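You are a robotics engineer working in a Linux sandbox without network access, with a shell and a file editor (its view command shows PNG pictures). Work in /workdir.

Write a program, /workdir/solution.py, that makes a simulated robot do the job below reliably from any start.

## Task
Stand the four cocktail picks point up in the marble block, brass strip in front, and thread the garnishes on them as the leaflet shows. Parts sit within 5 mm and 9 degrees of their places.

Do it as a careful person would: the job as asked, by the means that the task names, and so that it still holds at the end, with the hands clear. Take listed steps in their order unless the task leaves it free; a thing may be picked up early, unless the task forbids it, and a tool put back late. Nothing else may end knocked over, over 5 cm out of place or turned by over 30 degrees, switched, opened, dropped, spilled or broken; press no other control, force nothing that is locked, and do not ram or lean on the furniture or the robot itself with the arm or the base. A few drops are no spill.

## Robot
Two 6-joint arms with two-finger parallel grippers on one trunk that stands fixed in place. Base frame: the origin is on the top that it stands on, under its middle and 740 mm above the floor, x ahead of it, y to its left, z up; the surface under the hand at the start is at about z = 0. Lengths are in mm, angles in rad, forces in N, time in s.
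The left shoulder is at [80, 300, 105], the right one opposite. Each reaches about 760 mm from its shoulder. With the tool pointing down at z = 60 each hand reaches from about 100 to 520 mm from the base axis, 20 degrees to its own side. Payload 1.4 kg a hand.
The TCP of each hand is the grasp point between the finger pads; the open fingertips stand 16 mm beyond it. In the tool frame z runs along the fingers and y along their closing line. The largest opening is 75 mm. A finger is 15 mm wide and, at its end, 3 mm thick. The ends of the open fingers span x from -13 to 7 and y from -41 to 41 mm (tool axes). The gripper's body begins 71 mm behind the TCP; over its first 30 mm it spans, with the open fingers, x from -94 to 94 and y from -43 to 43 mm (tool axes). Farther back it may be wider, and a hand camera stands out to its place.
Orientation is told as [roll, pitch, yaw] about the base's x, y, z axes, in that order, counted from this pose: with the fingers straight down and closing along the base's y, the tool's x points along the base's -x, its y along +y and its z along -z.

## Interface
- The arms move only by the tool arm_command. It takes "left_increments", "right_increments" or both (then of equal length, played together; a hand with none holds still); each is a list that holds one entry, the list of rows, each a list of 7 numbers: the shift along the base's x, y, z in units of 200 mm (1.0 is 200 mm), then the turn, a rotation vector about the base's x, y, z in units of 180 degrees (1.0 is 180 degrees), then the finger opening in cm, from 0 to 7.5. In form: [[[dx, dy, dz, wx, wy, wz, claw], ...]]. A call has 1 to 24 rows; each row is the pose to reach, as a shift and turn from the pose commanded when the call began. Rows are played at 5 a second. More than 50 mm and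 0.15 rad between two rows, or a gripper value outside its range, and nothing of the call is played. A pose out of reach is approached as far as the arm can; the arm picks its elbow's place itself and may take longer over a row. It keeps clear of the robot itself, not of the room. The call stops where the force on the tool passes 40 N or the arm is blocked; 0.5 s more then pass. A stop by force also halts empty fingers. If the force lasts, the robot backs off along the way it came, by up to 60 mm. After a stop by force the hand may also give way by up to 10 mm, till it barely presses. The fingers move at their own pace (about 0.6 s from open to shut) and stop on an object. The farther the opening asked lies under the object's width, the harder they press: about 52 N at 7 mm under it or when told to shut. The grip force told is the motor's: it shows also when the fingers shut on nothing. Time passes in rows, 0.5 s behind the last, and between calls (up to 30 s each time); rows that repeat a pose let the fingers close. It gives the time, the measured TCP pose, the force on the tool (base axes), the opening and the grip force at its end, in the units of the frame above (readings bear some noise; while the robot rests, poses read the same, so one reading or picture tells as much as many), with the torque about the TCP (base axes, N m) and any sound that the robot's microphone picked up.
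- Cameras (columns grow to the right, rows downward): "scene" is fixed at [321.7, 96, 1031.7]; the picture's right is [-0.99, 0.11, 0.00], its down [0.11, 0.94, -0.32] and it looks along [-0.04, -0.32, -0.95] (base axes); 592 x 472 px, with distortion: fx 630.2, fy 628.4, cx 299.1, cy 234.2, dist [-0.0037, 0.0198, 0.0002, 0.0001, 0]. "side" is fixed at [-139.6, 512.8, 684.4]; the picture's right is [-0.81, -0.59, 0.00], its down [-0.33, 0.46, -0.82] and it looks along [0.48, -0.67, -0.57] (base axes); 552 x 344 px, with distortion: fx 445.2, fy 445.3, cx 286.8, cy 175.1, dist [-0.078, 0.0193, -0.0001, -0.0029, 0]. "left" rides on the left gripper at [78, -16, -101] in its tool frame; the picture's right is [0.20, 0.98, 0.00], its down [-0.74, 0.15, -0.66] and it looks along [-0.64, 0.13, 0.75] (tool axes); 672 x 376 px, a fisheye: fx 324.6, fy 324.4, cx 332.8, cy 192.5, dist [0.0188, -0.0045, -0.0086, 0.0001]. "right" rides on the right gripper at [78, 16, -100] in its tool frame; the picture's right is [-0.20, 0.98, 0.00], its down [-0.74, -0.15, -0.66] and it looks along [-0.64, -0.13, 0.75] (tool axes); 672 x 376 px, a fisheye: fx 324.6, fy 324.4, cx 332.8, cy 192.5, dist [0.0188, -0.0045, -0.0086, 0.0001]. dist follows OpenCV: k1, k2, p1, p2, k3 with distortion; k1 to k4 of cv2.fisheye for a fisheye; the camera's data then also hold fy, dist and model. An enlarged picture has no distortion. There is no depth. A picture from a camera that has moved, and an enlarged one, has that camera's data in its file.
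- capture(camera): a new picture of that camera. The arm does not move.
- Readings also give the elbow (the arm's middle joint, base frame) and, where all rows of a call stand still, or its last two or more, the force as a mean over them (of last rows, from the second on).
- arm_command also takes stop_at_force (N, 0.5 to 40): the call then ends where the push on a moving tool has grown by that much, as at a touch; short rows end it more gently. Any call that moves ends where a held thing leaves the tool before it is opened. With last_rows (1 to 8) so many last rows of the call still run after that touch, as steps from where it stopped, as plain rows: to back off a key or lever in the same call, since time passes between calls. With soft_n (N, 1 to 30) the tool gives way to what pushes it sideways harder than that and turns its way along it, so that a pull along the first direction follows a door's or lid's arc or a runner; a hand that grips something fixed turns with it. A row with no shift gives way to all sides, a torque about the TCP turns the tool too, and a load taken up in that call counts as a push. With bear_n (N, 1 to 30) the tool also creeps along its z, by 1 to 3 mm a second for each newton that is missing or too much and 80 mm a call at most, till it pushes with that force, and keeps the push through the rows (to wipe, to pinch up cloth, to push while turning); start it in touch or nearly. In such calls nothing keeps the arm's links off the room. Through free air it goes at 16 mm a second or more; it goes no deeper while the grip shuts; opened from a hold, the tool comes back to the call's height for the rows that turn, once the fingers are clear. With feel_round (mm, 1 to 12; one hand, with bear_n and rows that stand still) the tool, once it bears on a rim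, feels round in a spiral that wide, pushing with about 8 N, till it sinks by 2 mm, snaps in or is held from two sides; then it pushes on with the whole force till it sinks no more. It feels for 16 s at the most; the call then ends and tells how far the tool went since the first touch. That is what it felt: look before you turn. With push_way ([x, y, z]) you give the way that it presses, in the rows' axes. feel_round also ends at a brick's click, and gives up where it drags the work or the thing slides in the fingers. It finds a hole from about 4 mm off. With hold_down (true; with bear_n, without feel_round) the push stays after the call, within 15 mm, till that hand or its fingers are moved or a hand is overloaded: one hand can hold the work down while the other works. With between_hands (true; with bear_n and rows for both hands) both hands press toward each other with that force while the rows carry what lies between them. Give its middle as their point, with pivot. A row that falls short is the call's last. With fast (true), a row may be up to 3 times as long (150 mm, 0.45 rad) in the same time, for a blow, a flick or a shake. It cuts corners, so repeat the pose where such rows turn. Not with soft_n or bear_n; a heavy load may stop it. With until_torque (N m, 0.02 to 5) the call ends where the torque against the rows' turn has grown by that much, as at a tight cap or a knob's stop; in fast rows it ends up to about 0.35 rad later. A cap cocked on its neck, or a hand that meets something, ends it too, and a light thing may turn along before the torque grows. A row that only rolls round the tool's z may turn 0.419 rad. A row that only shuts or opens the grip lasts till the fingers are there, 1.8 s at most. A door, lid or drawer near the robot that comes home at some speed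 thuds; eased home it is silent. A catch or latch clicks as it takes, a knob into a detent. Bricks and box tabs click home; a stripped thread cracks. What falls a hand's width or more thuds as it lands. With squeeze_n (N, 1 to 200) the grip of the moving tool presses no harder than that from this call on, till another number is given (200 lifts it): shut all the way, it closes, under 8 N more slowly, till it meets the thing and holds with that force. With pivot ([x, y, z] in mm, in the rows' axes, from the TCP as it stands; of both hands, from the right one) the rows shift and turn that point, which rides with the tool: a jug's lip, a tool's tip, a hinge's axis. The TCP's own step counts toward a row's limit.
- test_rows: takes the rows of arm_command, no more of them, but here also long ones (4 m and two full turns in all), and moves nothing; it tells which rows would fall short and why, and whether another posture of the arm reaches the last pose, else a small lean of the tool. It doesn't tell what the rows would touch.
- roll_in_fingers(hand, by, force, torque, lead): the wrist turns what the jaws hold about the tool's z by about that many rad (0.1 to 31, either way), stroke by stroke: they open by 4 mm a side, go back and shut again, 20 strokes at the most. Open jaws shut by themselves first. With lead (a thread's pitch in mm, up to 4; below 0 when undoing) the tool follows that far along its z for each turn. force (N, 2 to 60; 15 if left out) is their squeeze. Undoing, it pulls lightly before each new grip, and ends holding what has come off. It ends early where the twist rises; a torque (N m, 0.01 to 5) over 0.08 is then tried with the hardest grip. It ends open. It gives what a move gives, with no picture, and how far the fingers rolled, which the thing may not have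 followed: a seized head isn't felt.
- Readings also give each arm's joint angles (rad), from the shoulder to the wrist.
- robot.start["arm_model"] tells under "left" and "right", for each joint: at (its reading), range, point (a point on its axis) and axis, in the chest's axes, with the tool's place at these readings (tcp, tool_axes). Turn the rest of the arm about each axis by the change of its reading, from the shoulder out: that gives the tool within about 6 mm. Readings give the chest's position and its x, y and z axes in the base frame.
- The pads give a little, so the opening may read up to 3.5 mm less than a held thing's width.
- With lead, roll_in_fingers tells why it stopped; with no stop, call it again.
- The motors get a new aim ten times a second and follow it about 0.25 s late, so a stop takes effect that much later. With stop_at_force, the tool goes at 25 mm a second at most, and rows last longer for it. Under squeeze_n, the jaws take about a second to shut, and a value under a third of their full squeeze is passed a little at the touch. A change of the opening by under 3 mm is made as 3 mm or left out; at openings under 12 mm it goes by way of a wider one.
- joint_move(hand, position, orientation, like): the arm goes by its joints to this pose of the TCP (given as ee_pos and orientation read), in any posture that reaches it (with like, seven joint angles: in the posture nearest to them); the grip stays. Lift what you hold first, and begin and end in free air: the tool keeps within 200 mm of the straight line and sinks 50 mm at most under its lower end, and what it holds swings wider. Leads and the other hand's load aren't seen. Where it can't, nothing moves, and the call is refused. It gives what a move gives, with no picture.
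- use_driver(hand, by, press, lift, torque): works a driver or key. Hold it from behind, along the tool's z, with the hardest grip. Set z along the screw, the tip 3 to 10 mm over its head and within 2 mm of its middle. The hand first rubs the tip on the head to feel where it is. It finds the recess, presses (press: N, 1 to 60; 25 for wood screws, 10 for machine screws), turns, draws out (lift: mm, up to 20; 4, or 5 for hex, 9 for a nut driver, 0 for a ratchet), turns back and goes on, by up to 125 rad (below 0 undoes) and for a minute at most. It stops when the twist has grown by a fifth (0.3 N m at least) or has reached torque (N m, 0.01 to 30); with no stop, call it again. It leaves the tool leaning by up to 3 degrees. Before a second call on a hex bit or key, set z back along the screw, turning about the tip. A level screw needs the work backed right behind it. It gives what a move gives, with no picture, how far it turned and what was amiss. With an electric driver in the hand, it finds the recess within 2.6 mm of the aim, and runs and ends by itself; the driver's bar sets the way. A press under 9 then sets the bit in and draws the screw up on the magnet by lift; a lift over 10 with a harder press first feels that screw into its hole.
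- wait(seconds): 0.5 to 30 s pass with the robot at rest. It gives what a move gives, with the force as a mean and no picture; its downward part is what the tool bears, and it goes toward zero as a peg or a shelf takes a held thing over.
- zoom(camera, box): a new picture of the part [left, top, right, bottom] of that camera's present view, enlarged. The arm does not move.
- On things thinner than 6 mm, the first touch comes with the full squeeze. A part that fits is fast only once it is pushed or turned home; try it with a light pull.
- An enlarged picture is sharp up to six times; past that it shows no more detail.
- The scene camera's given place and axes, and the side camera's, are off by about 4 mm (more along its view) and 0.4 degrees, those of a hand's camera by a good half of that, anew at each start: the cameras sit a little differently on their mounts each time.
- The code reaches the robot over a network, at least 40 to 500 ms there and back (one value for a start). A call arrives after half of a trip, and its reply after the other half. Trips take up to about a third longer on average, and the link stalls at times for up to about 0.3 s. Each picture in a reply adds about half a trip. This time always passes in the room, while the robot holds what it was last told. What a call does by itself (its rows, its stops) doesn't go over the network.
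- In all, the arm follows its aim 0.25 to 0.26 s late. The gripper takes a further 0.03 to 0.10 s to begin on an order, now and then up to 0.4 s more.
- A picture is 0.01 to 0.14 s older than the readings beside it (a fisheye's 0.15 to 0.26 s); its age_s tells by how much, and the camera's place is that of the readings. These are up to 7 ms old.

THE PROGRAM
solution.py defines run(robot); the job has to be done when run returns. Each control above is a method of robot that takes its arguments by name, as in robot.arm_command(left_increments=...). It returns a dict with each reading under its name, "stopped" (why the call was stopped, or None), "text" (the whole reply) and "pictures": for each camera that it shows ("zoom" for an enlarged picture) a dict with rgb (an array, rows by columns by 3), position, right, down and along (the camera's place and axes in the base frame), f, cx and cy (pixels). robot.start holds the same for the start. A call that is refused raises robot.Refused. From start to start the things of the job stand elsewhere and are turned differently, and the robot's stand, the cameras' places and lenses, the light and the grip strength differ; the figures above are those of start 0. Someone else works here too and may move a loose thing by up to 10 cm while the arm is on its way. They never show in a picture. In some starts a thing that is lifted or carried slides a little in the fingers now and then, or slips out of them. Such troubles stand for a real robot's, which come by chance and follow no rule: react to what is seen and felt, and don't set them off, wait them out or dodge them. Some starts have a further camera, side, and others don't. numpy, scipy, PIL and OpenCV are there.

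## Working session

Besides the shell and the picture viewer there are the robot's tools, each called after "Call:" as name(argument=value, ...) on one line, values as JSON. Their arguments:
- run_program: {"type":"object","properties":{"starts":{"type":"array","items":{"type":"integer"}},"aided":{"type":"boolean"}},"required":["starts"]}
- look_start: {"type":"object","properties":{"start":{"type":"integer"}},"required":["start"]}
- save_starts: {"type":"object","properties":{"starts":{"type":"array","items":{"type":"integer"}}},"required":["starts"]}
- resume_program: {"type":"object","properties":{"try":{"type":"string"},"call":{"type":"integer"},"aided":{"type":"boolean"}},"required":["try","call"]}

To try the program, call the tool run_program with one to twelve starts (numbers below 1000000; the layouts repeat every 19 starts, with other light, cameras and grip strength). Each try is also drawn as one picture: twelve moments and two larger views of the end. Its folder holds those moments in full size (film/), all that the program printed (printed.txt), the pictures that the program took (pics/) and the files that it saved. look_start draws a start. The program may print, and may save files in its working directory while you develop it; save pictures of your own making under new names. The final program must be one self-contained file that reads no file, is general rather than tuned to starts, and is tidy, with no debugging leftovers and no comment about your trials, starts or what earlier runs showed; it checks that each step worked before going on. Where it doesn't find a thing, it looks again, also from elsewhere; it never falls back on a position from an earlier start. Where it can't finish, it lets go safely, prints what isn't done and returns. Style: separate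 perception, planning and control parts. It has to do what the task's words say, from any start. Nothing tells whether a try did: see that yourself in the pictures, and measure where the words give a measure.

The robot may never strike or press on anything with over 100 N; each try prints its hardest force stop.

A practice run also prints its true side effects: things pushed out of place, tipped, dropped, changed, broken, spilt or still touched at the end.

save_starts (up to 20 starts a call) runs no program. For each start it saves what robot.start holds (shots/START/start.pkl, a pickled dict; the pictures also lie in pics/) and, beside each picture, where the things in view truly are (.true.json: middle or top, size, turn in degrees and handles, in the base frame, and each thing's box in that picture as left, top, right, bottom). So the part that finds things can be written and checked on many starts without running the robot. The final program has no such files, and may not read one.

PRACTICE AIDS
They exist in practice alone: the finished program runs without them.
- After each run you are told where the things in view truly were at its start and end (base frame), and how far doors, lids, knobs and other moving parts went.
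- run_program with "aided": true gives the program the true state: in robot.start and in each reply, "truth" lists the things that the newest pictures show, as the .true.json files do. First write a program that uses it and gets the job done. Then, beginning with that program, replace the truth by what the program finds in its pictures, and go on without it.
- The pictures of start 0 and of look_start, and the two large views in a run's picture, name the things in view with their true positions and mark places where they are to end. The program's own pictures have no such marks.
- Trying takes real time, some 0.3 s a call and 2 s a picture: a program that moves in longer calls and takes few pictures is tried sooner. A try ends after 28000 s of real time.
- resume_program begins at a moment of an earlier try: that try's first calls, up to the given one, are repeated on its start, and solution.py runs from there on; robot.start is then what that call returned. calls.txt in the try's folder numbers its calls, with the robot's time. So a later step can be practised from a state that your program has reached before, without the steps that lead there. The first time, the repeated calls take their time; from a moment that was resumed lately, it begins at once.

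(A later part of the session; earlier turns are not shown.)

```bash
cd /workdir && cat src/a_base.py src/b_things.py
```

```text
"""Stands four cocktail picks in the marble block and threads the garnishes on them.

The right arm does the work. It first learns its own kinematic errors from its hand camera,
then measures every part before gripping it, in the fingers, and after setting it. The left
hand holds its camera beside the block, so that each fit is seen from two sides.

Parts of this file: geometry, the things of the job, perception, planning, control, the job.
Lengths are in mm and angles in rad.
"""
from collections import namedtuple
from itertools import islice, product

import cv2
import numpy as np
from scipy import sparse
from scipy.linalg import block_diag
from scipy.sparse.csgraph import connected_components
from scipy.sparse.linalg import spsolve
from scipy.spatial import ConvexHull
from scipy.spatial.transform import Rotation


class Setback(Exception):
    """A step did not work out; it may be tried again."""


# ======================================================================================
# Geometry
# ======================================================================================

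UP = np.array([0.0, 0.0, 1.0])
FINGERS_DOWN = np.diag([-1.0, 1.0, -1.0])
DEG = np.pi / 180


def length(v):
    return np.linalg.norm(v, axis=-1)


def unit(v):
    return v / (length(v)[..., None] + 1e-12)


def skew(v):
    """The matrices that take the cross product with v."""
    return np.cross(np.eye(3), np.asarray(v, float)[..., None, :])


def turn(vector):
    """Rotation matrices from rotation vectors."""
    vector = np.asarray(vector, float)
    angle, k = length(vector)[..., None, None], skew(unit(vector))
    return np.eye(3) + np.sin(angle) * k + (1 - np.cos(angle)) * k @ k


def turn_between(first, second):
    """The rotation vectors, in base axes, that take the first axes to the second."""
    matrix = second @ np.swapaxes(first, -1, -2)
    return Rotation.from_matrix(matrix.reshape(-1, 3, 3)).as_rotvec().reshape(matrix.shape[:-1])


def swing(first, second):
    """The smallest rotation that takes the first direction to the second."""
    axis = np.cross(first, second)
    return turn(unit(axis) * np.arctan2(length(axis), first @ second))


def wrap(angle, period=2 * np.pi):
    return (angle + period / 2) % period - period / 2


def bearing(way):
    return np.arctan2(way[1], way[0])


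def tool_axes(heading, tilt):
    """Tool axes with a level closing line and the fingers tilted toward the heading."""
    heading, tilt = np.asarray(heading)[..., None], np.asarray(tilt)[..., None]
    return turn(heading * UP) @ turn(tilt * [0, -1, 0]) @ FINGERS_DOWN


class Pose:
    """A place p with axes R (as columns), or an array of them."""

    def __init__(self, p, R=np.eye(3)):
        self.p, self.R = np.asarray(p, float), R

    def __matmul__(self, other):
        return Pose(self.p + (self.R @ other.p[..., None])[..., 0], self.R @ other.R)

    def inverse(self):
        return Pose(-self.p @ self.R, self.R.T)

    def outward(self, points):
        """Points given in this frame, told in the frame around it."""
        return np.asarray(points, float) @ self.R.T + self.p

    def inward(self, points):
        return (np.asarray(points, float) - self.p) @ self.R

    def shifted(self, shift):
        return Pose(self.p + shift, self.R)

    @property
    def axis(self):
        return self.R[..., 2]

    @property
    def yaw(self):
        """The turn about the vertical; for the tool, its heading."""
        return np.arctan2(-self.R[..., 0, 1], self.R[..., 1, 1])


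class Solid:
    """The convex hull of some corners."""

    def __init__(self, corners):
        hull = ConvexHull(corners)
        self.corners = hull.points[hull.vertices]
        self.planes = np.unique(hull.equations.round(4), axis=0)

    def distance(self, points):
        """A lower bound of the distance; below zero inside."""
        return (points @ self.planes[:, :3].T + self.planes[:, 3]).max(-1)

    def hides(self, points, eye, margin):
        """Whether the solid, grown by the margin, lies between the eye and each point."""
        outside = points @ self.planes[:, :3].T + self.planes[:, 3] - margin
        rate = (eye - points) @ self.planes[:, :3].T + 1e-9
        crossing = -outside / rate
        enters = np.where(rate < 0, crossing, 0).max(-1)
        leaves = np.where(rate > 0, crossing, 1).min(-1)
        return np.maximum(enters, 0) < np.minimum(leaves, 1)


def box(xs, ys, zs):
    return Solid(list(product(xs, ys, zs)))


def bevelled_box(*ranges):
    """A box with 1 mm taken off its edges."""
    inward = np.array(list(product((1, -1), repeat=3)))
    return Solid(np.vstack([list(product(*ranges)) + inward * axes for axes in 1 - np.eye(3)]))


def ring(radius, z, x=0.0, y=0.0, count=48):
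    angle = np.arange(count) * 2 * np.pi / count
    return np.c_[x + radius * np.cos(angle), y + radius * np.sin(angle), np.full(count, z)]


def rectangle(half_x, y0, y1, z):
    return np.array([[-half_x, y0, z], [half_x, y0, z], [half_x, y1, z], [-half_x, y1, z]], float)


def turned(profile):
    """A convex solid of revolution from (radius, z) pairs."""
    return Solid(np.vstack([ring(radius, z) for radius, z in profile]))


def along_loop(loop, spacing):
    """Evenly spaced points on a closed line, with its direction at each."""
    sides = np.roll(loop, -1, axis=0) - loop
    ends = np.cumsum(length(sides))
    count = max(8, int(ends[-1] / spacing))
    way = (np.arange(count) + 0.5) * ends[-1] / count
    side = np.searchsorted(ends, way)
    direction = unit(sides[side])
    return loop[side] + sides[side] - direction * (ends[side] - way)[:, None], direction


class Kinematics:
    """An arm's nominal chain. All methods take arrays of postures or poses, too."""

    JOINTS = [0, 1, 3, 4, 5, 6]

    def __init__(self, start, side):
        model = start["arm_model"][side]
        chest = Pose(start["chest position"], np.array(start["chest axes"], float).T)
        self.home = np.array(model["at"])[self.JOINTS]
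        self.low, self.high = np.array(model["range"])[self.JOINTS].T
        self.pivots = chest.outward(np.array(model["point"])[self.JOINTS])
        self.axes = unit(np.array(model["axis"])[self.JOINTS] @ chest.R.T)
        axes = Rotation.from_matrix(np.array(model["tool_axes"]).T).as_matrix()
        self.tool = chest @ Pose(model["tcp"], axes)

    def chain(self, q):
        """The tool's pose, and a point on each joint's axis and its direction."""
        link = Pose(np.zeros(q.shape[:-1] + (3,)), np.broadcast_to(np.eye(3), q.shape[:-1] + (3, 3)))
        pivots, axes = [], []
        for joint, (pivot, axis) in enumerate(zip(self.pivots, self.axes)):
            pivots.append(link.R @ pivot + link.p)
            axes.append(link.R @ axis)
            R = turn((q[..., joint, None] - self.home[joint]) * axis)
            link = link @ Pose(pivot - R @ pivot, R)
        return link @ self.tool, np.stack(pivots, -2), np.stack(axes, -2)

    def pose(self, q):
        return self.chain(q)[0]

    def solve(self, pose, near=None):
        """The posture for a pose, whatever the joints' ranges; NaN where the arm is too short."""
        wrist = (pose @ Pose(self.tool.inward(self.pivots[5]))).p - self.pivots[0]
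        q = np.zeros(wrist.shape[:-1] + (6,)) + (self.home if near is None else near)
        if near is None:
            q[..., 0] = np.arctan2(wrist[..., 1], wrist[..., 0]) * self.axes[0, 2]
        for _ in range(30):
            tool, pivots, axes = self.chain(q)
            miss = np.concatenate([pose.p - tool.p, 200 * turn_between(tool.R, pose.R)], -1)
            if length(miss).max() < 0.01:
                break
            slope = np.concatenate([np.cross(axes, tool.p[..., None, :] - pivots), 200 * axes], -1)
            normal = slope @ np.swapaxes(slope, -1, -2) + 10 * np.eye(6)
            step = np.linalg.solve(normal, slope @ miss[..., None])[..., 0]
            q = q + step / np.maximum(1, np.abs(step).max(-1, keepdims=True) / 0.35)
        return np.where(length(miss)[..., None] < 0.5, q, np.nan)

    def slack(self, q):
        """How far the tightest joint is from the end of its range."""
        return np.nan_to_num(np.minimum(q - self.low, self.high - q).min(-1), nan=-1.0)


# ======================================================================================
# The things of the job
# ======================================================================================

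class Shape:
    """Convex solids and lines drawn on them. The origin is under the middle, z is up."""

    def __init__(self, name, solids, marks=(), spacing=1.5, yaws=None, colour=None, bore=()):
        self.name, self.solids, self.spacing, self.colour = name, solids, spacing, colour
        self.yaws = yaws  # the range of turns in which it is looked for; None if it is round
        self.lines = marks
        self.marks = [along_loop(mark, min(spacing, 1.2) if np.ptp(mark[:, 0]) < 15 else spacing) for mark in marks]
        self.bore = [along_loop(mark, 0.3) for mark in bore]  # from above, its shadow shows instead of the marks
        self.corners = np.vstack([solid.corners for solid in solids])
        self.height, self.width = self.corners[:, 2].max(), 2 * self.corners[:, 1].max()
        self.radius = length(self.corners[:, :2]).max()
        self.bounds = box(*zip(self.corners.min(0), self.corners.max(0)))
        self.relief = max([0] + [-solids[0].distance(mark).min() for mark in (*marks, *bore)])  # the marks' depth
        self.skin = np.vstack([self.edges(eye)[0] for eye in ring(1000, 500, count=5)])[::3]

    def edges(self, eye):
        """The points and directions of the outlines and marks that show from the eye."""
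        facing = swing(UP, unit(UP * self.height / 2 - eye))
        loops = list(self.bore if self.bore and facing[2, 2] < -0.7 else self.marks)
        for solid in self.solids:
            seen = (solid.corners - eye) @ facing
            flat = (1000 * seen[:, :2] / seen[:, 2:]).astype(np.float32)
            outline = cv2.convexHull(flat, returnPoints=False)[:, 0]
            loops.append(along_loop(solid.corners[outline], self.spacing))
        points, directions = map(np.vstack, zip(*loops))
        shown = ~self.hides(points, eye, -0.25 - self.relief)
        return points[shown], directions[shown]

    def hides(self, points, eye, margin):
        hidden = self.bounds.hides(points, eye, margin)
        hidden[hidden] = np.any([solid.hides(points[hidden], eye, margin) for solid in self.solids], axis=0)
        return hidden

    def squashed(self, width):
        """The shape pressed to this width along its y."""
        scale = [1, min(width / self.width, 1), 1]
        return Shape(self.name, [Solid(solid.corners * scale) for solid in self.solids],
                     [line * scale for line in self.lines], self.spacing, self.yaws, self.colour)

    def tumbled(self, axes):
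        """The shape as it lies with its own axes turned into these. Its two ends look alike."""
        middle = self.height / 2 * UP
        lie = Pose(((self.corners - middle) @ axes[2]).max() * UP, axes)
        lines = [lie.outward((line - middle) * [1, 1, end]) for line in self.lines for end in (1, -1)]
        return Shape(self.name, [Solid(lie.outward(solid.corners - middle)) for solid in self.solids],
                     lines, self.spacing, (0, np.pi), self.colour)


# A thing's doubt is the covariance of its shift and turn, in its own axes.
Thing = namedtuple("Thing", "shape pose doubt", defaults=[0.0])
Colour = namedtuple("Colour", "hues saturations darkest", defaults=[0.0])  # ranges, the hues in degrees


def middle_of(thing):
    return thing.pose.outward(thing.shape.height / 2 * UP)


def centred(shape, middle, axes=np.eye(3)):
    """A thing with its middle at this place."""
    return Thing(shape, Pose(middle, axes) @ Pose(-shape.height / 2 * UP))


def corners(*things):
    return np.vstack([thing.pose.outward(thing.shape.corners) for thing in things])


def ball(name, radius, height, colour, rim=True, barrel=False):
    """A ball or a barrel with flat ends, bored along its axis. The rim of the upper end may show."""
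    way, bulge = np.linspace(-1, 1, 17), radius - END_RADIUS
    radii = radius - bulge * way ** 2 if barrel else np.sqrt(radius ** 2 - bulge * (radius + END_RADIUS) * way ** 2)
    marks, bore = [ring(MOUTH_RADIUS, height)] + [ring(END_RADIUS, height)] * rim, [ring(2.5, height - 1.1)] * rim
    return Shape(name, [turned(zip(radii, height / 2 * (1 + way)))], marks, colour=colour, bore=bore)


def wheel(name, radius, height, colour):
    """A slice with rings of rind and pith round its bore."""
    marks = [ring(mark, height) for mark in (0.932 * radius, 0.803 * radius, 0.222 * radius, MOUTH_RADIUS)]
    return Shape(name, [turned([(radius, 0), (radius, height)])], marks, 2.0, colour=colour)


def cube(name, side, height, colour):
    half = side / 2
    body = box((-half, half), (-half, half), (0, height))
    marks = [rectangle(half, -half, half, height), ring(3.15, height)]
    return Shape(name, [body], marks, yaws=(-45 * DEG, 45 * DEG), colour=colour)


MOUTH_RADIUS, END_RADIUS = 3.75, 6.1
CHERRY = ball("cherry", 11.35, 19.4, Colour((-35, 14), (0.25, 1)), rim=False)
OLIVE = ball("olive", 10.0, 24.3, Colour((48, 100), (0.3, 1)), barrel=True)
ONION = ball("pearl onion", 10.5, 17.3, Colour((-180, 180), (0, 0.27), 0.45))
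ORANGE = wheel("orange wheel", 25.0, 8.0, Colour((8, 48), (0.25, 1)))
LIME = wheel("lime wheel", 21.0, 8.0, Colour((58, 140), (0.2, 1)))
GINGER = cube("candied ginger", 18.0, 12.8, Colour((14, 39), (0.35, 1)))
PINEAPPLE = cube("pineapple cube", 20.0, 18.0, Colour((39, 65), (0.3, 1)))
GARNISHES = (ORANGE, LIME, CHERRY, PINEAPPLE, OLIVE, GINGER, ONION)

COLLAR_TOP, PICK_LENGTH, SHAFT_RADIUS = 44.0, 118.0, 1.6
PIVOT_HEIGHT = 12.0  # a pick has play in its hole and leans about this point
SHAFT = turned([(SHAFT_RADIUS, 40), (SHAFT_RADIUS, 112), (0.3, PICK_LENGTH)])
PICK = Shape("pick", [turned([(3.0, 0), (4.0, 1), (4.0, 38)]),
                      turned([(6, 35), (7, 36), (7, 43), (6, COLLAR_TOP)]), SHAFT])

# The leaflet: the block's seats from left to right with the brass strip in front, each from the bottom up.
RECIPE = ((PICK, CHERRY, ORANGE, CHERRY), (PICK, GINGER, LIME, CHERRY),
          (PICK, OLIVE, ONION, OLIVE), (PICK, PINEAPPLE, ORANGE, CHERRY))

BLOCK_TOP = 34.0
BLOCK_SEATS = np.array([[x, 8.0, 9.0] for x in (-93, -31, 31, 93)])  # where the picks' feet stand
BLOCK = Shape("marble block", [bevelled_box((-128, 128), (-34.5, 34.5), (0, BLOCK_TOP))],
              [rectangle(110, -31, -23, BLOCK_TOP + 0.3), rectangle(110, 13, 21.2, -34.8)[:, [0, 2, 1]]]
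              + [ring(4.35, BLOCK_TOP - 1.4, x, y) for x, y, _ in BLOCK_SEATS], 4.0, (-135 * DEG, -45 * DEG))

HOLDER_TOP = 26.0
HOLDER_SEATS = np.array([[x, 0.0, 5.0] for x in (-67.5, -22.5, 22.5, 67.5)])
HOLDER_FLATS = np.array([[x, 0.0, HOLDER_TOP] for x in (-45, 0, 45)])  # between its holes
HOLDER = Shape("pick holder", [box((-87.5, 87.5), (-23, 23), (0, HOLDER_TOP))],
               [rectangle(87.5, -23, 23, HOLDER_TOP)] + [ring(5.7, HOLDER_TOP, x, y) for x, y, _ in HOLDER_SEATS],
               4.0, (0, np.pi), Colour((15, 50), (0.2, 1)))

TRAY_FLOOR = 4.0
TRAY = Shape("tray", [box(xs, ys, (TRAY_FLOOR, 9)) for side in (-1, 1) for xs, ys in
                      (((-136, 136), (85.5 * side, 90 * side)), ((140.5 * side, 145 * side), (-81, 81)))],
             spacing=4.0, yaws=(0, np.pi))  # its rim


def finger(side):
    """A finger with its carrier, in the tool's frame when shut."""
    sections = [((-4.5, 4.2), 3, 16), ((-30, 7), 8, -10), ((-62, 7), 19, -40), ((-94, 7), 23, -50), ((-94, 7), 25, -62)]
    corners = [list(product(xs, (0, side * thickness), (z,))) for xs, thickness, z in sections]
    solids = [Solid(lower + upper) for lower, upper in zip(corners, corners[1:])]
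    return Shape("finger", solids + [box((-94, 7), (-side * 40, side * 26), (-71, -61))])


FINGERS = {side: finger(side) for side in (-1, 1)}
FINGER_CORNER = np.array([4.2, 0.0, 16.0])  # the lowest point of the tilted fingers
PAD_MIDDLE = np.array([0.0, 0.0, 11.0])
HAND_BODY = Shape("hand", [box((-94, 8), (-44, 44), (-90, -71)), box((-100, -12), (-32, 32), (-200, -90))])
HAND_CAMERA = Shape("camera", [Solid([(x, y, z) for y in (-1, 35) for x, z in
                                      ((66, -109), (89, -88), (106, -107), (83, -129))]),
                               Solid([(x, y + dy, z + dz) for x, y, z in ((-14, 4, -126), (80, 16, -110))
                                      for dy, dz in product((-6, 6), repeat=2)])])


def hand_things(tool, opening):
    """The fingers and the gripper's body as things."""
    fingers = [Thing(shape, tool @ Pose([0, side * opening / 2, 0])) for side, shape in FINGERS.items()]
    return fingers + [Thing(HAND_BODY, tool)]


def hand_corners(tool, opening):
    return corners(*hand_things(tool, opening), Thing(HAND_CAMERA, tool))
```

```bash
cd /workdir && cat src/c_camera.py
```

```text
# ======================================================================================
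# Perception: cameras and the arm's calibration
# ======================================================================================

FAINT_EDGE = 3.0  # grey levels


def camera_pose(picture):
    axes = np.array([picture["right"], picture["down"], picture["along"]]).T
    return Pose(picture["position"], Rotation.from_matrix(axes).as_matrix())


class View:
    """A picture with its lens and the camera's pose."""

    OPPONENT_COLOURS = np.array([[0.33, 0.34, 0.33], [1, -1, 0], [0.4, 0.4, -0.8]], np.float32)

    def __init__(self, picture, pose=None):
        self.rgb = picture["rgb"]
        self.pose = pose or camera_pose(picture)
        self.size = np.array(self.rgb.shape[1::-1])
        self.focal = np.array([picture["f"], picture.get("fy", picture["f"])])
        self.centre = np.array([picture["cx"], picture["cy"]])
        self.model, self.dist = picture.get("model"), picture.get("dist")
        brightness = self.rgb[::8, ::8].mean(-1)
        self.white = 1 + np.median(self.rgb[::8, ::8][brightness >= np.median(brightness)], axis=0)
        self.screens = []  # the things that may stand in the way of the view
        self._slopes = {}

    @property
    def tones(self):
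        return cv2.transform(self.rgb.astype(np.float32), self.OPPONENT_COLOURS)

    def features(self):
        """The rays to the picture's distinct spots, and how each spot looks."""
        sift = cv2.SIFT_create(1500, contrastThreshold=0.015, enable_precise_upscale=True)
        spots, looks = sift.detectAndCompute(cv2.cvtColor(self.rgb, cv2.COLOR_RGB2GRAY), None)
        if not spots:
            return np.zeros((0, 3)), np.zeros((0, 128))
        return self.rays(np.array([spot.pt for spot in spots])), np.sqrt(looks / looks.sum(1, keepdims=True))

    def _distort(self, x):
        r2 = np.minimum((x * x).sum(-1, keepdims=True), 100) + 1e-12
        if self.model == "fisheye":
            angle = np.arctan(np.sqrt(r2))
            return x * angle / np.sqrt(r2) * np.polyval([*self.dist[::-1], 1], angle ** 2)
        if self.dist is None:
            return x
        k1, k2, p1, p2, k3 = self.dist
        r2, p = np.minimum(r2, 2), np.array([p2, p1])
        return x * (np.polyval([k3, k2, k1, 1], r2) + 2 * (x @ p)[..., None]) + r2 * p

    def lens(self, local):
        """The pixels of points given in the camera's frame."""
        return self._distort(local[..., :2] / np.maximum(local[..., 2:], 1e-3)) * self.focal + self.centre

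    def project(self, points):
        return self.lens(self.pose.inward(points))

    def rays(self, pixels):
        """Unit directions in the camera's frame."""
        wanted = (pixels - self.centre) / self.focal
        x = wanted.copy()
        for _ in range(40):
            x *= (length(wanted) / (length(self._distort(x)) + 1e-12))[..., None]
        return unit(np.concatenate([x, np.ones_like(x[..., :1])], -1))

    def shows(self, points, margin=0.7, others=()):
        """Which points lie in the picture and behind nothing."""
        pixels = self.project(points)
        shown = ((pixels > 3) & (pixels < self.size - 4)).all(-1) & (unit(points - self.pose.p) @ self.pose.axis > 0.52)
        for thing in (*self.screens, *others):
            shown[shown] = ~thing.shape.hides(thing.pose.inward(points[shown]), thing.pose.inward(self.pose.p), margin)
        return shown

    def slopes(self, blur):
        """The slope field at about this blur."""
        blur = max(0.8, round(2 * blur) / 2)
        if blur not in self._slopes:
            self._slopes[blur] = slope_field(self.tones, blur)
        return self._slopes[blur]

    def scale(self, point):
        """Pixels per mm at a point."""
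        across = unit(np.cross(point - self.pose.p, self.pose.R[:, 1]))
        return length(self.project(point + across) - self.project(point))


def sample(image, pixels):
    """The image's values at a two-dimensional array of pixels."""
    return cv2.remap(image, pixels.astype(np.float32), None, cv2.INTER_LINEAR, borderMode=cv2.BORDER_REPLICATE)


def slope_field(tones, blur):
    """The squared slope of the tones: its size, and its direction as a vector at twice the angle."""
    smooth = cv2.GaussianBlur(tones, (0, 0), blur)
    x, y = (cv2.Scharr(smooth, -1, *order, scale=np.hypot(blur, 1) / 32) for order in ((1, 0), (0, 1)))
    total = np.ones((1, 3), np.float32)
    return np.dstack([cv2.transform(part, total) for part in (x * x + y * y, x * x - y * y, 2 * x * y)])


def doubled(directions):
    """Unit vectors at twice the angle of the normals to these directions."""
    x, y = np.moveaxis(unit(directions[..., :2]), -1, 0)
    return np.stack([y * y - x * x, -2 * x * y], -1)


def edge_strength(slopes):
    """Slopes scaled so that any distinct edge counts as one, whatever its contrast."""
    return slopes[..., 1:] / (slopes[..., :1] + FAINT_EDGE ** 2)


class Calibration:
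    """How the true joints and the hand camera's mount differ from what is read.

    Each joint has an offset, a gain error, a sag under the hand's weight and some play.
    They are found by a bundle adjustment over features that several hand pictures show.
    """

    PLAY = 0.0027  # the motor's way across half of a joint's play
    SPREAD = np.r_[[0.002, 0.03, 0.03, 0.04, 0.04, 0.08], [0.005] * 6, [0.02] * 6,
                   [0.003, 0.0003, 0.0003, 0.0003, 0.0015, 0.001], [2.5] * 3, [0.005] * 3]
    JITTER = np.array([0.0012, 0.0004, 0.0005, 0.0006, 0.0008, 0.0006])  # left over at any one posture
    PIXEL_NOISE = 0.001  # rad

    def __init__(self, kinematics, mount):
        self.kinematics, self.nominal_mount = kinematics, mount
        self.errors = np.zeros(len(self.SPREAD))
        self.shots, self.matches = [], []
        self.landmarks, self.landmark_of = np.zeros((0, 3)), {}  # the places of the features that fit well

    def _causes(self, q, play):
        """What each of a joint's four errors is multiplied by."""
        tool, pivots, axes = self.kinematics.chain(q)
        weight = (tool @ Pose([-44, 0, -130])).p[..., None, :]
        lever = (axes * np.cross(UP, weight - pivots)).sum(-1) / 400
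        return np.stack([np.ones_like(q), q - self.kinematics.home, lever, play + 0 * q], -2)

    def _deviation(self, q, play):
        return (self._causes(q, play) * self.errors[:24].reshape(4, 6)).sum(-2)

    def joints(self, motors, play=0.0):
        return motors + self._deviation(motors, play)

    def motors(self, joints):
        return joints - self._deviation(joints - self._deviation(joints, 0.0), 0.0)

    @property
    def mount(self):
        """The camera's pose in the tool's frame."""
        return Pose(self.nominal_mount.p + self.errors[24:27], turn(self.errors[27:]) @ self.nominal_mount.R)

    def _matches(self, rays, looks):
        """Pairs of one of these features and one in the pictures so far that look alike."""
        pairs = [np.zeros((0, 2), int)]
        for shot in self.shots:
            unlike = 1 - looks @ shot["looks"].T
            best, second = np.partition(unlike, 1, axis=1)[:, :2].T
            partner = unlike.argmin(1)
            mutual = unlike.argmin(0)[partner] == np.arange(len(rays))
            on_hand = length(rays - shot["rays"][partner]) < 0.01
            good = np.flatnonzero((best < 0.55 * second) & mutual & ~on_hand)
            pairs.append(np.c_[good, shot["first"] + partner[good]])
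        return np.vstack(pairs)

    def add(self, view):
        """Takes in a hand picture and matches its features with those of the earlier ones."""
        rays, looks = view.features()
        if len(rays) > 20:
            first = sum(len(shot["rays"]) for shot in self.shots)
            self.matches.append(self._matches(rays, looks) + [first, 0])
            self.shots.append(dict(rays=rays, looks=looks, first=first, motors=view.motors, play=view.play))

    def resect(self, view):
        """The pose of any camera, by the landmarks that its picture shows; None if these are too few."""
        rays, looks = view.features()
        if len(rays) <= 20:
            return None
        pairs = {(mine, self.landmark_of[theirs]) for mine, theirs in self._matches(rays, looks)
                 if theirs in self.landmark_of}
        if len(pairs) < 15:
            return None
        mine, landmarks = np.array(sorted(pairs)).T
        found, rotation, shift, agreeing = cv2.solvePnPRansac(
            self.landmarks[landmarks], rays[mine, :2] / rays[mine, 2:], np.eye(3), None,
            iterationsCount=500, reprojectionError=0.006, confidence=0.9999)
        return Pose(shift[:, 0], turn(rotation[:, 0])).inverse() if found and len(agreeing) >= 15 else None

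    def adjust(self):
        """Fits the errors to all pictures so far; returns how many sightings agree with the fit."""
        motors, play = (np.array([shot[key] for shot in self.shots]) for key in ("motors", "play"))
        rays, jitter = np.vstack([shot["rays"] for shot in self.shots]), np.zeros_like(motors)
        shots = np.repeat(np.arange(len(self.shots)), [len(shot["rays"]) for shot in self.shots])
        for gate in (0.1, 0.02, 0.006):
            cameras = self.kinematics.pose(self.joints(motors, play) + jitter) @ self.mount
            ways = np.einsum("nij,nj->ni", cameras.R[shots], rays)
            feature, point, places = self._tracks(cameras.p[shots], ways, gate)
            if len(places) < 20:
                return 0
            for _ in range(5):
                misses = self._improve(motors, play, jitter, shots[feature], rays[feature], point, places)
        agrees = misses < 2 * self.PIXEL_NOISE
        sure = np.bincount(point, agrees) > 3
        self.landmarks, number = places[sure], np.cumsum(sure) - 1
        self.landmark_of = dict(zip(feature[sure[point]], number[point[sure[point]]]))
        return int(agrees.sum())

    def _tracks(self, eye, way, gate):
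        """Joins matched features whose rays meet into points; gives the features, their points and the places."""
        a, b = np.vstack(self.matches).T
        meet = np.abs((unit(np.cross(eye[a] - eye[b], way[b])) * way[a]).sum(1)) < gate
        links = sparse.coo_matrix((np.ones(meet.sum()), (a[meet], b[meet])), (len(way),) * 2)
        count, point = connected_components(links, directed=False)
        across = np.eye(3) - way[:, :, None] * way[:, None, :]
        normal, pull, worst = np.zeros((count, 3, 3)), np.zeros((count, 3, 1)), np.zeros(count)
        np.add.at(normal, point, across)
        np.add.at(pull, point, across @ eye[:, :, None])
        places = np.linalg.solve(normal + 1e-9 * np.eye(3), pull)[..., 0]
        np.maximum.at(worst, point, length(unit(places[point] - eye) - way))
        good = (np.bincount(point) > 2) & (np.linalg.eigvalsh(normal)[:, 0] > 0.01) & (worst < 1.5 * gate)
        used = good[point]
        return np.flatnonzero(used), (np.cumsum(good) - 1)[point[used]], places[good]

    def _improve(self, motors, play, jitter, shot, ray, point, places):
        """One Gauss-Newton step on the errors, the jitter and the places, all changed in place."""
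        tools, pivots, axes = self.kinematics.chain(self.joints(motors, play) + jitter)
        cameras = tools @ self.mount
        way, sight = np.einsum("nij,nj->ni", cameras.R[shot], ray), places[point] - cameras.p[shot]
        miss = unit(sight) - way
        usual = max(1.5 * self.PIXEL_NOISE, 2 * np.median(length(miss)))
        weight = 1.5 / np.hypot(usual, length(miss))

        by_place = (np.eye(3) - unit(sight)[:, :, None] * unit(sight)[:, None, :]) / length(sight)[:, None, None]
        sweep = np.cross(axes, cameras.p[:, None] - pivots)
        by_joint = skew(way) @ axes[shot].swapaxes(1, 2) - by_place @ sweep[shot].swapaxes(1, 2)
        by_error = (by_joint[:, :, None] * self._causes(motors, play)[shot, None]).reshape(-1, 3, 24)
        slopes = np.concatenate([by_error, -by_place @ tools.R[shot], skew(way) @ tools.R[shot],
                                 by_joint, by_place], 2) * weight[:, None, None]
        shared, own = len(self.errors), len(self.errors) + jitter.size
        columns = np.c_[np.tile(np.arange(shared), (len(shot), 1)), shared + 6 * shot[:, None] + np.arange(6),
                        own + 3 * point[:, None] + np.arange(3)].repeat(3, axis=0)
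        slope = sparse.csr_matrix((slopes.ravel(), columns.ravel(), np.arange(len(columns) + 1) * columns.shape[1]))
        prior = np.r_[self.SPREAD, np.tile(self.JITTER, len(motors)), np.full(places.size, 1e3)] ** -2
        pull = slope.T @ (miss * weight[:, None]).ravel()
        pull[:own] += prior[:own] * np.r_[self.errors, jitter.ravel()]
        step = spsolve((slope.T @ slope + sparse.diags(prior)).tocsc(), -pull)
        self.errors += step[:shared]
        jitter += step[shared:own].reshape(-1, 6)
        places += step[own:].reshape(-1, 3)
        return length(miss)
```

```bash
cd /workdir && cat src/d_find.py src/e_eye.py
```

```text
# ======================================================================================
# Perception: finding and measuring things
# ======================================================================================

WELL_SEEN, SEEN, HALF_SEEN, GLIMPSED = 0.6, 0.42, 0.32, 0.24  # shares of a thing's edges that show


def loosened(thing, level, height, yaw=0.0, lean=0.0):
    """The thing with more doubt about its pose."""
    spread = np.kron(np.eye(2), thing.pose.R.T) * [level, level, height, lean, lean, yaw * bool(thing.shape.yaws)]
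    spread[:3, 3:] = skew(min(thing.shape.height / 2, PIVOT_HEIGHT) * UP) @ spread[3:, 3:]
    return thing._replace(doubt=thing.doubt + spread @ spread.T)


def as_gripped(thing, tool, opening):
    """The thing in the tool's frame, once the fingers have centred it, squared it up and squashed it."""
    pose = tool.inverse() @ thing.pose
    axes, middle = swing(pose.R[:, 1], np.array([0.0, 1.0, 0.0])) @ pose.R, thing.shape.height / 2 * UP
    shape = thing.shape if thing.shape is PICK else thing.shape.squashed(opening + 1.1)
    doubt = np.diag([0.6, 0.8, 0.4, 0.015, 0.015, 0.015 * bool(shape.yaws)]) ** 2
    return Thing(shape, Pose(pose.outward(middle) * [1, 0, 1] - axes @ middle, axes), doubt)


def slid(thing, shift, lean):
    """The held thing with doubt about how it has slid and turned between the fingers."""
    spread = np.diag([shift, 0.1 * shift, shift, 0.1 * lean, lean, 0.1 * lean * bool(thing.shape.yaws)])
    spread[:3, 3:] = skew(thing.shape.height / 2 * UP) @ spread[3:, 3:]
    return thing._replace(doubt=thing.doubt + spread @ spread.T)


def nudged(pose, change):
    return pose @ Pose(change[..., :3], turn(change[..., 3:]))


def shown_edges(shape, pose, view, others):
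    """The points and directions, in the shape's frame, of those of its edges that the view shows."""
    points, directions = shape.edges(pose.inward(view.pose.p))
    shown = view.shows(pose.outward(points), others=others)
    return points[shown], directions[shown]


def likely_changes(thing, views, others, freedom, count):
    """Tries poses within the thing's doubt; gives the best few, as multiples of the freedom."""
    outlines = []
    for view in views:
        points, directions = shown_edges(thing.shape, thing.pose, view, others)
        if len(points) > 5:
            every = 1 + len(points) // 100
            points, ends = points[::every], (points + directions)[::every]
            normals = doubled(view.project(thing.pose.outward(ends)) - view.project(thing.pose.outward(points)))
            outlines.append((view, points, normals, view.slopes(0.5 * view.scale(thing.pose.p))))

    def merits(changes):
        poses, total = nudged(thing.pose, changes @ freedom.T), 0.0
        for view, points, normals, slopes in outlines:
            pixels = view.project(points @ poses.R.swapaxes(1, 2) + poses.p[:, None])
            total += (edge_strength(sample(slopes, pixels)) * normals).sum((1, 2))
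        return total / max(1, sum(len(outline[1]) for outline in outlines)) - 0.01 * length(changes) ** 2

    scatter = np.random.default_rng(0).normal(size=(max(1500, 500 * count), 6))
    felt = length(freedom[:3].T) + length(freedom[3:].T) * length(thing.shape.bounds.corners).max()
    changes = 1.3 * scatter * (felt > 0.3)
    merit, best = np.concatenate([merits(batch) for batch in np.split(changes, len(changes) // 500)]), []
    while len(best) < count and merit.max() > -1:
        top = changes[merit.argmax()]
        near = top + scatter[:150] * (felt > 0.3) / np.maximum(1.5 * felt, 2)
        best.append(near[merits(near).argmax()])
        merit[length((changes - top) * felt) < 2] = -1
    return best


def edge_misses(shape, pose, view, others, reach):
    """For each shown edge point: the way to the picture's edge, its trust, and its slope by the pose."""
    points, directions = shown_edges(shape, pose, view, others)
    if len(points) == 0:
        return np.zeros(0), np.zeros(0), np.zeros((0, 6))
    scale, pixels = view.scale(pose.outward(points.mean(0))), view.project(pose.outward(points))
    by_shift = (view.project(pose.outward(points[:, None] + 0.1 * np.eye(3))) - pixels[:, None]) / 0.1
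    along = unit(np.einsum("ni,nij->nj", directions, by_shift))
    normals = along[:, ::-1] * [1, -1]
    reach = max(reach * scale, 0.8)
    steps = np.arange(-int(2.5 * reach) - 1, int(2.5 * reach) + 2)
    slopes = sample(view.slopes(0.15 * scale), pixels[:, None] + steps[:, None] * normals[:, None])
    steep = np.sqrt(slopes[..., 0])
    before, here, after = steep[:, :-2], steep[:, 1:-1], steep[:, 2:]
    ways = steps[1:-1] + (after - before) / np.maximum(2 * (2 * here - before - after), 1e-3)
    strength = (edge_strength(slopes[:, 1:-1]) * doubled(along)[:, None]).sum(-1).clip(0)
    trust = strength * (here > np.maximum(before, after)) * np.exp(-0.5 * (ways / reach) ** 2)
    chosen = np.arange(len(points)), (trust * np.sqrt(here)).argmax(1)
    push = np.einsum("nij,nj->ni", by_shift, normals) / scale
    return ways[chosen] / scale, trust[chosen], np.c_[push, np.cross(points, push)]


def measure(thing, views, others=(), guesses=3):
    """Fits the thing's edges to the views. Gives the thing, and the share of its edges that were seen."""
    variances, directions = np.linalg.eigh(thing.doubt)
    freedom, fits = directions * np.sqrt(variances.clip(0)), []
    for change in likely_changes(thing, views, others, freedom, 1 if len(views) > 2 else guesses):
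        for reach in (1.0, 0.7, 0.5, 0.35, 0.35):
            pose = nudged(thing.pose, freedom @ change)
            normal, pull, trusts = np.eye(6), -change, []
            for view in views:
                ways, trust, slope = edge_misses(thing.shape, pose, view, others, reach)
                noise = np.hypot(0.08, 0.25 / view.scale(pose.p))
                weighted = (slope @ freedom).T * trust / (max(len(trust), 40) * noise ** 2)
                normal, pull = normal + weighted @ slope @ freedom, pull + weighted @ ways
                trusts.extend(trust)
            change = change + np.linalg.solve(normal, pull)
        support = sum(trusts) / max(len(trusts), 15)
        fitted = Thing(thing.shape, nudged(thing.pose, freedom @ change), freedom @ np.linalg.solve(normal, freedom.T))
        fits.append((support - 0.005 * change @ change, fitted, support))
    return max(fits, key=lambda fit: fit[0])[1:]


class Pairing:
    """The held thing and what it goes on or in, measured together in two views.

    The near view, from the working hand, shows them where the arm takes them to be; the side view
    shows them where the survey has them. The offset between the two is found along with both poses.
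    """

    HELD, SEAT = NEAR, SIDE = 0, 1
    OFFSET_DOUBT = 2.2 ** 2 * np.eye(3)

    def __init__(self, held, seat, near, side, others):
        self.things, self.views, self.others = (held, seat), (near, side), others
        self.change, self.doubt = np.zeros(15), block_diag(held.doubt, seat.doubt, self.OFFSET_DOUBT)

    @property
    def offset(self):
        return self.change[12:]

    def _slope(self, thing, view):
        slope = np.eye(6, 15, 6 * thing)
        slope[:3, 12:] = (thing - view) * self.things[thing].pose.R.T
        return slope

    def expected(self, thing, view):
        """One of the things as one of the views should show it."""
        (shape, pose, _), slope = self.things[thing], self._slope(thing, view)
        return Thing(shape, nudged(pose, slope @ self.change), slope @ self.doubt @ slope.T)

    def observe(self, thing, view, guesses=3, least=SEEN):
        """Takes in what one view shows of one thing. Tells whether it shows it."""
        others = [*self.others, self.expected(1 - thing, view), *self.views[1 - view].screens]
        before = self.expected(thing, view)
        after, support = measure(before, [self.views[view]], others, guesses)
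        if support > least:
            step = before.pose.inverse() @ after.pose
            gain = self.doubt @ self._slope(thing, view).T @ np.linalg.pinv(before.doubt, 1e-10)
            self.change = self.change + gain @ np.r_[step.p, turn_between(np.eye(3), step.R)]
            self.doubt = self.doubt + gain @ (after.doubt - before.doubt) @ gain.T
        return support > least


def colour_of(thing, views):
    """The thing's hue, saturation and brightness, against the white of each picture."""
    middle, colours = thing.shape.height / 2 * UP, []
    for view in views:
        rim, _ = thing.shape.edges(thing.pose.inward(view.pose.p))
        spots = thing.pose.outward(middle + (rim - middle) * np.array([0.5, 0.65, 0.8])[:, None, None])
        colours.extend(sample(view.rgb, view.project(spots)).reshape(-1, 3) / view.white)
    return cv2.cvtColor(np.median(colours, axis=0).astype(np.float32)[None, None], cv2.COLOR_RGB2HSV)[0, 0]


def has_its_colour(thing, views):
    if thing.shape.colour is None:
        return True
    hue, saturation, brightness = colour_of(thing, views)
    (low, high), (palest, fullest), darkest = thing.shape.colour
    return (hue - low) % 360 <= high - low and palest <= saturation <= fullest and brightness >= darkest


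def is_there(thing, support, views):
    """Whether enough of the thing's edges show; fewer do if its colour shows as well."""
    return support > SEEN or (support > GLIMPSED and thing.shape.colour is not None and has_its_colour(thing, views))


def overlaps(thing, others):
    middle = middle_of(thing)
    return any(solid.distance(other.pose.inward(middle)) < 4 for other in others for solid in other.shape.solids)


def bore_shade(thing, views):
    """By what share the garnish is darker where its bore should show, beyond what any shading explains."""
    shades = [0.0]
    for view, end in product(views, (0, 1)):
        rings = thing.pose.outward([ring(radius, end * thing.shape.height) for radius in (1.5, 5.5)])
        if (2 * end - 1) * unit(view.pose.p - rings[0, 0]) @ thing.pose.axis > 0.35:
            inner, outer = np.percentile(sample(view.rgb, view.project(rings)).sum(-1), 25, axis=1)
            shades.append(0.8 - min(inner / (outer + 1), 1))
    return np.mean(shades)


def find_lie(thing, views, others):
    """Fits the garnish in every way that it may lie. Gives the best fit, and how well its edges and bore show."""
    place, fits = [*middle_of(thing)[:2], corners(thing)[:, 2].min()], []
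    for lean, yaws in ((0, 90), (25, 360), (60, 360), (90, 180)):
        axes = turn([0, lean * DEG, 0])
        shape = thing.shape.tumbled(axes) if lean else thing.shape
        for yaw in range(0, yaws, 30):
            fitted = Thing(shape, Pose(place, turn(yaw * DEG * UP)))
            for shift in (3.0, 1.0):
                fitted, support = measure(loosened(Thing(shape, fitted.pose), shift, shift, 0.15, 0.15), views, others)
            lie = centred(thing.shape, middle_of(fitted), fitted.pose.R @ axes)
            fits.append((lie, support + bore_shade(lie, views) / 2))
    return max(fits, key=lambda fit: fit[1])


class Survey:
    """Finds things anywhere on the table, by their edges in top views made from many pictures."""

    STEP, COARSE = 1.25, 8  # mm a cell; cells between the points that are projected exactly
    CORNER, CELLS = np.array([60.0, -640.0]), (56 * 8, 80 * 8)

    def __init__(self, views):
        self.views, self._levels = views, {}
        coarse = np.stack(np.meshgrid(*(np.arange(n // self.COARSE) for n in self.CELLS)), -1)
        self.grid = self.CORNER + ((coarse + 0.5) * self.COARSE - 0.5) * self.STEP

    @staticmethod
    def sharpness(view, points):
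        """How well the view shows level detail at these points."""
        sight = view.pose.p - points
        return view.shows(points, margin=3.0) * (200 * sight[..., 2] / length(sight) ** 2) ** 2

    def best_views(self, point, count=6):
        sharpness = np.array([self.sharpness(view, point[None])[0] for view in self.views])
        return [self.views[index] for index in np.argsort(-sharpness)[:count] if sharpness[index] > 0]

    def views_round(self, thing, others, count=5):
        """Some of the views that show the thing, from as many sides as there are."""
        views = [view for view in self.best_views(middle_of(thing), 12)
                 if view.shows((corners(thing) + middle_of(thing)) / 2, others=others).mean() > 0.7]
        views.sort(key=lambda view: bearing(thing.pose.p - view.pose.p))
        return [views[index] for index in np.linspace(0, len(views) - 1, min(count, len(views))).round().astype(int)]

    def level(self, z):
        """The edges at this height, as a mean over the views."""
        if z not in self._levels:
            points, total, weights = np.insert(self.grid, 2, z, axis=-1), 0.0, 0.05
            for view in self.views:
                weight = cv2.resize(self.sharpness(view, points).astype(np.float32), self.CELLS)[..., None]
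                top_view = sample(view.tones, cv2.resize(view.project(points), self.CELLS))
                total, weights = total + weight * edge_strength(slope_field(top_view, 0.9)), weights + weight
            self._levels[z] = total / weights
        return self._levels[z]

    def guesses(self, shape, z):
        """Poses at which the edges of the shape's top match, the best first."""
        points, directions = shape.edges(1e4 * UP)
        top = points[:, 2] > shape.height - 12.5
        points, directions, heights = points[top], directions[top], 3 * np.round((z + points[top, 2]) / 3)
        yaws = np.arange(*shape.yaws, 4 / shape.radius) if shape.yaws else [0.0]
        half, score, best_yaw = int(shape.radius / self.STEP) + 2, 0.0, 0.0
        for yaw in yaws:
            R, match = turn(yaw * UP), 0.0
            columns, rows = np.round((points @ R.T)[:, :2] / self.STEP).astype(int).T + half
            for height in np.unique(heights):
                pattern = np.zeros((2 * half + 1, 2 * half + 1, 2), np.float32)
                np.add.at(pattern, (rows, columns), doubled(directions @ R.T) * (heights == height)[:, None])
                match += sum(cv2.filter2D(self.level(height)[..., k], -1, pattern[..., k] / len(points),
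                                          borderType=cv2.BORDER_CONSTANT) for k in (0, 1))
            score, best_yaw = np.maximum(score, match), np.where(match > score, yaw, best_yaw)
        while score.max() > 0.1:
            _, _, _, cell = cv2.minMaxLoc(score)
            yield Pose([*(self.CORNER + self.STEP * np.array(cell)), z], turn(best_yaw[cell[::-1]] * UP))
            cv2.circle(score, cell, 8, 0, -1)

    def check(self, thing, known):
        """Measures a thing that may stand at a known place."""
        views = self.best_views(thing.pose.outward(min(thing.shape.height, COLLAR_TOP) * UP))
        if not views or not has_its_colour(thing, views):
            return thing, 0.0
        return measure(loosened(thing, 1.5, 1.5, 0.05, 0.04), views, known)

    def find(self, shape, z, count=1, known=(), fit=measure, top=None):
        """Up to so many things of this shape at this height, on the top if one is given, the surest first."""
        fits = []
        for pose in islice(self.guesses(shape, z), 60 if count else 0):
            taken = [*known, *(thing for thing, support in fits if support > WELL_SEEN)]
            views = self.best_views(pose.outward(shape.height * UP))
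            thing = loosened(Thing(shape, pose), 2.0, 2.5, 2 / shape.radius)
            borne = top is None or top.shape.bounds.distance(top.pose.inward(pose.p)) < 8
            if borne and len(views) > 1 and not overlaps(thing, taken) and has_its_colour(thing, views):
                fits.append(fit(thing, views, known))
            if len(fits) > count + 2:
                break
        found = []
        for thing, support in sorted(fits, key=lambda fit: -fit[1]):
            if support > SEEN and not overlaps(thing, [*known, *found]):
                found.append(thing)
        return found[:count]


class Scene:
    """Where the things of the job were last seen."""

    def __init__(self):
        self.survey = self.block = self.holder = self.tray = None
        self.loose, self.stacks = [], [[] for _ in RECIPE]
        self.laid_out = None  # the places of the loose parts that nothing has touched

    def things(self, without=None):
        things = [self.block, self.holder, self.tray, *self.loose, *sum(self.stacks, [])]
        return [thing for thing in things if thing is not None and thing is not without]

    def is_stray(self, thing):
        return not any(length(place - thing.pose.p) < 5 for place in self.laid_out)

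    def take_out(self, thing):
        self.loose = [other for other in self.loose if other is not thing]
        self.laid_out = [place for place in self.laid_out if length(place - thing.pose.p) >= 5]

    def missing(self):
        """The seats and shapes that are still to be set, in the leaflet's order."""
        return [(seat, shapes[layer]) for layer in range(len(RECIPE[0])) for seat, shapes in enumerate(RECIPE)
                if layer >= len(self.stacks[seat])]

    def hole(self, seat):
        return self.block.pose.outward([*BLOCK_SEATS[seat, :2], BLOCK_TOP])

    def seated_pick(self, seat):
        return Thing(PICK, self.block.pose @ Pose(BLOCK_SEATS[seat]))

    def goal(self, seat):
        """The place of the next part at this seat of the block."""
        height = sum(COLLAR_TOP if thing.shape is PICK else thing.shape.height for thing in self.stacks[seat])
        return self.block.pose @ Pose(BLOCK_SEATS[seat] + height * UP)

    def mouth(self, seat):
        """Where the next part's foot enters: the top of the hole, or the pick's point."""
        return self.seated_pick(seat).pose.outward(PICK_LENGTH * UP) if self.stacks[seat] else self.hole(seat)

    def take_in(self, survey):
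        """Finds everything anew."""
        blocks = survey.find(BLOCK, 0.0)
        if not blocks:
            raise Setback("the marble block is not seen")
        self.survey, self.block, self.tray, self.loose = survey, blocks[0], None, []
        self.holder = next(iter(survey.find(HOLDER, self.block.pose.p[2], 1, blocks)), None)
        self._find_stacks(survey)
        if self.holder is not None:
            self._find_picks(survey)
        table = (self.holder or self.block).pose.p[2]
        self._find_laid_out(survey, table)
        self._find_strays(survey, table)

    def _find_stacks(self, survey):
        """Measures the parts that are known to be set, and looks whether one more is on each stack."""
        counts, self.stacks = [len(stack) for stack in self.stacks], [[] for _ in RECIPE]
        for seat, (shapes, count) in enumerate(zip(RECIPE, counts)):
            for layer, shape in enumerate(shapes[:count + 1]):
                thing, support = survey.check(Thing(shape, self.goal(seat)), self.things())
                if layer < count or support > GLIMPSED:
                    self.stacks[seat].append(thing)

    def _find_picks(self, survey):
        seats = self.holder.pose.outward(HOLDER_SEATS)
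        picks = [survey.check(Thing(PICK, Pose(seat)), self.things()) for seat in seats]
        self.loose += [pick for pick, support in picks if support > GLIMPSED]

    def _lacking(self, shape):
        return sum(wanted is shape for _, wanted in self.missing()) - sum(thing.shape is shape for thing in self.loose)

    def _find_laid_out(self, survey, table):
        """Finds the garnishes that stand on the tray where they were first seen."""
        for pose in islice(survey.guesses(TRAY, table), 1):
            self.tray, _ = survey.check(Thing(TRAY, pose), [self.block])
        for shape in GARNISHES:
            found = survey.find(shape, table + TRAY_FLOOR, self._lacking(shape), self.things())
            self.loose += [thing for thing in found if self.laid_out is None or not self.is_stray(thing)]
        self.laid_out = [thing.pose.p for thing in self.loose]

    def _find_strays(self, survey, table):
        """Looks for the other garnishes on the table, the block and the holder, however they lie."""
        for top, shape in product((None, *filter(None, (self.block, self.holder))), GARNISHES):
            z = table + (top.shape.height if top else TRAY_FLOOR / 2)
            self.loose += survey.find(shape, z, self._lacking(shape), self.things(), find_lie, top)


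class Eye:
    """A hand's camera."""

    SEARCHES = ((0.05, 0.003, 3), (1.5, 0.005, 10), (6, 0.015, 30), (10, 0.045, 60))  # shift, angle, guesses

    def __init__(self, robot, arm):
        self.robot, self.arm, self.calibration = robot, arm, arm.calibration
        self.lens = View(robot.start["pictures"][arm.side])

    def look(self, points=None):
        """A picture from where the hand stands, enlarged on the points if any are given."""
        if points is None:
            picture = self.robot.capture(camera=self.arm.side)["pictures"][self.arm.side]
        else:
            picture = self.robot.zoom(camera=self.arm.side, box=self._box(points))["pictures"]["zoom"]
        view = View(picture)
        view.motors, view.play, view.opening = self.arm.motors, self.arm.play, self.arm.opening
        self.locate(view)
        return view

    def locate(self, view):
        """Sets the view's pose by the present calibration."""
        view.tool = self.calibration.kinematics.pose(self.calibration.joints(view.motors, view.play))
        view.pose, view.screens = view.tool @ self.calibration.mount, hand_things(view.tool, view.opening)

    def correct(self, view, pose):
        """Takes this to be the camera's true pose, for this view and the next ones."""
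        self.calibration.nominal_mount = view.tool.inverse() @ pose
        self.locate(view)

    def orient(self, view, landmark, others, first_search=0):
        """Corrects the camera's pose by a thing whose place is known, searching ever wider until that fits."""
        needed = GLIMPSED
        for shift, angle, guesses in self.SEARCHES[first_search:]:
            spread = np.diag([shift] * 3 + [angle] * 3)
            spread[:3, 3:] = angle * skew(landmark.pose.inward(view.pose.p))
            seen, support = measure(landmark._replace(doubt=spread @ spread.T), [view], others, guesses)
            if support > needed:
                self.correct(view, landmark.pose @ seen.pose.inverse() @ view.pose)
                needed = support + 0.05
            if support > WELL_SEEN:
                break

    def _box(self, points):
        self.lens.pose = self.arm.tool @ self.calibration.mount
        pixels = self.lens.project(points).clip(0, self.lens.size)
        half = np.clip(np.ptp(pixels, axis=0).max() / 2 + 20, 56, self.lens.size.min() // 2 - 1)
        middle = np.clip((pixels.min(0) + pixels.max(0)) / 2, half, self.lens.size - half)
        return [int(round(edge)) for edge in (*(middle - half), *(middle + half))]
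```

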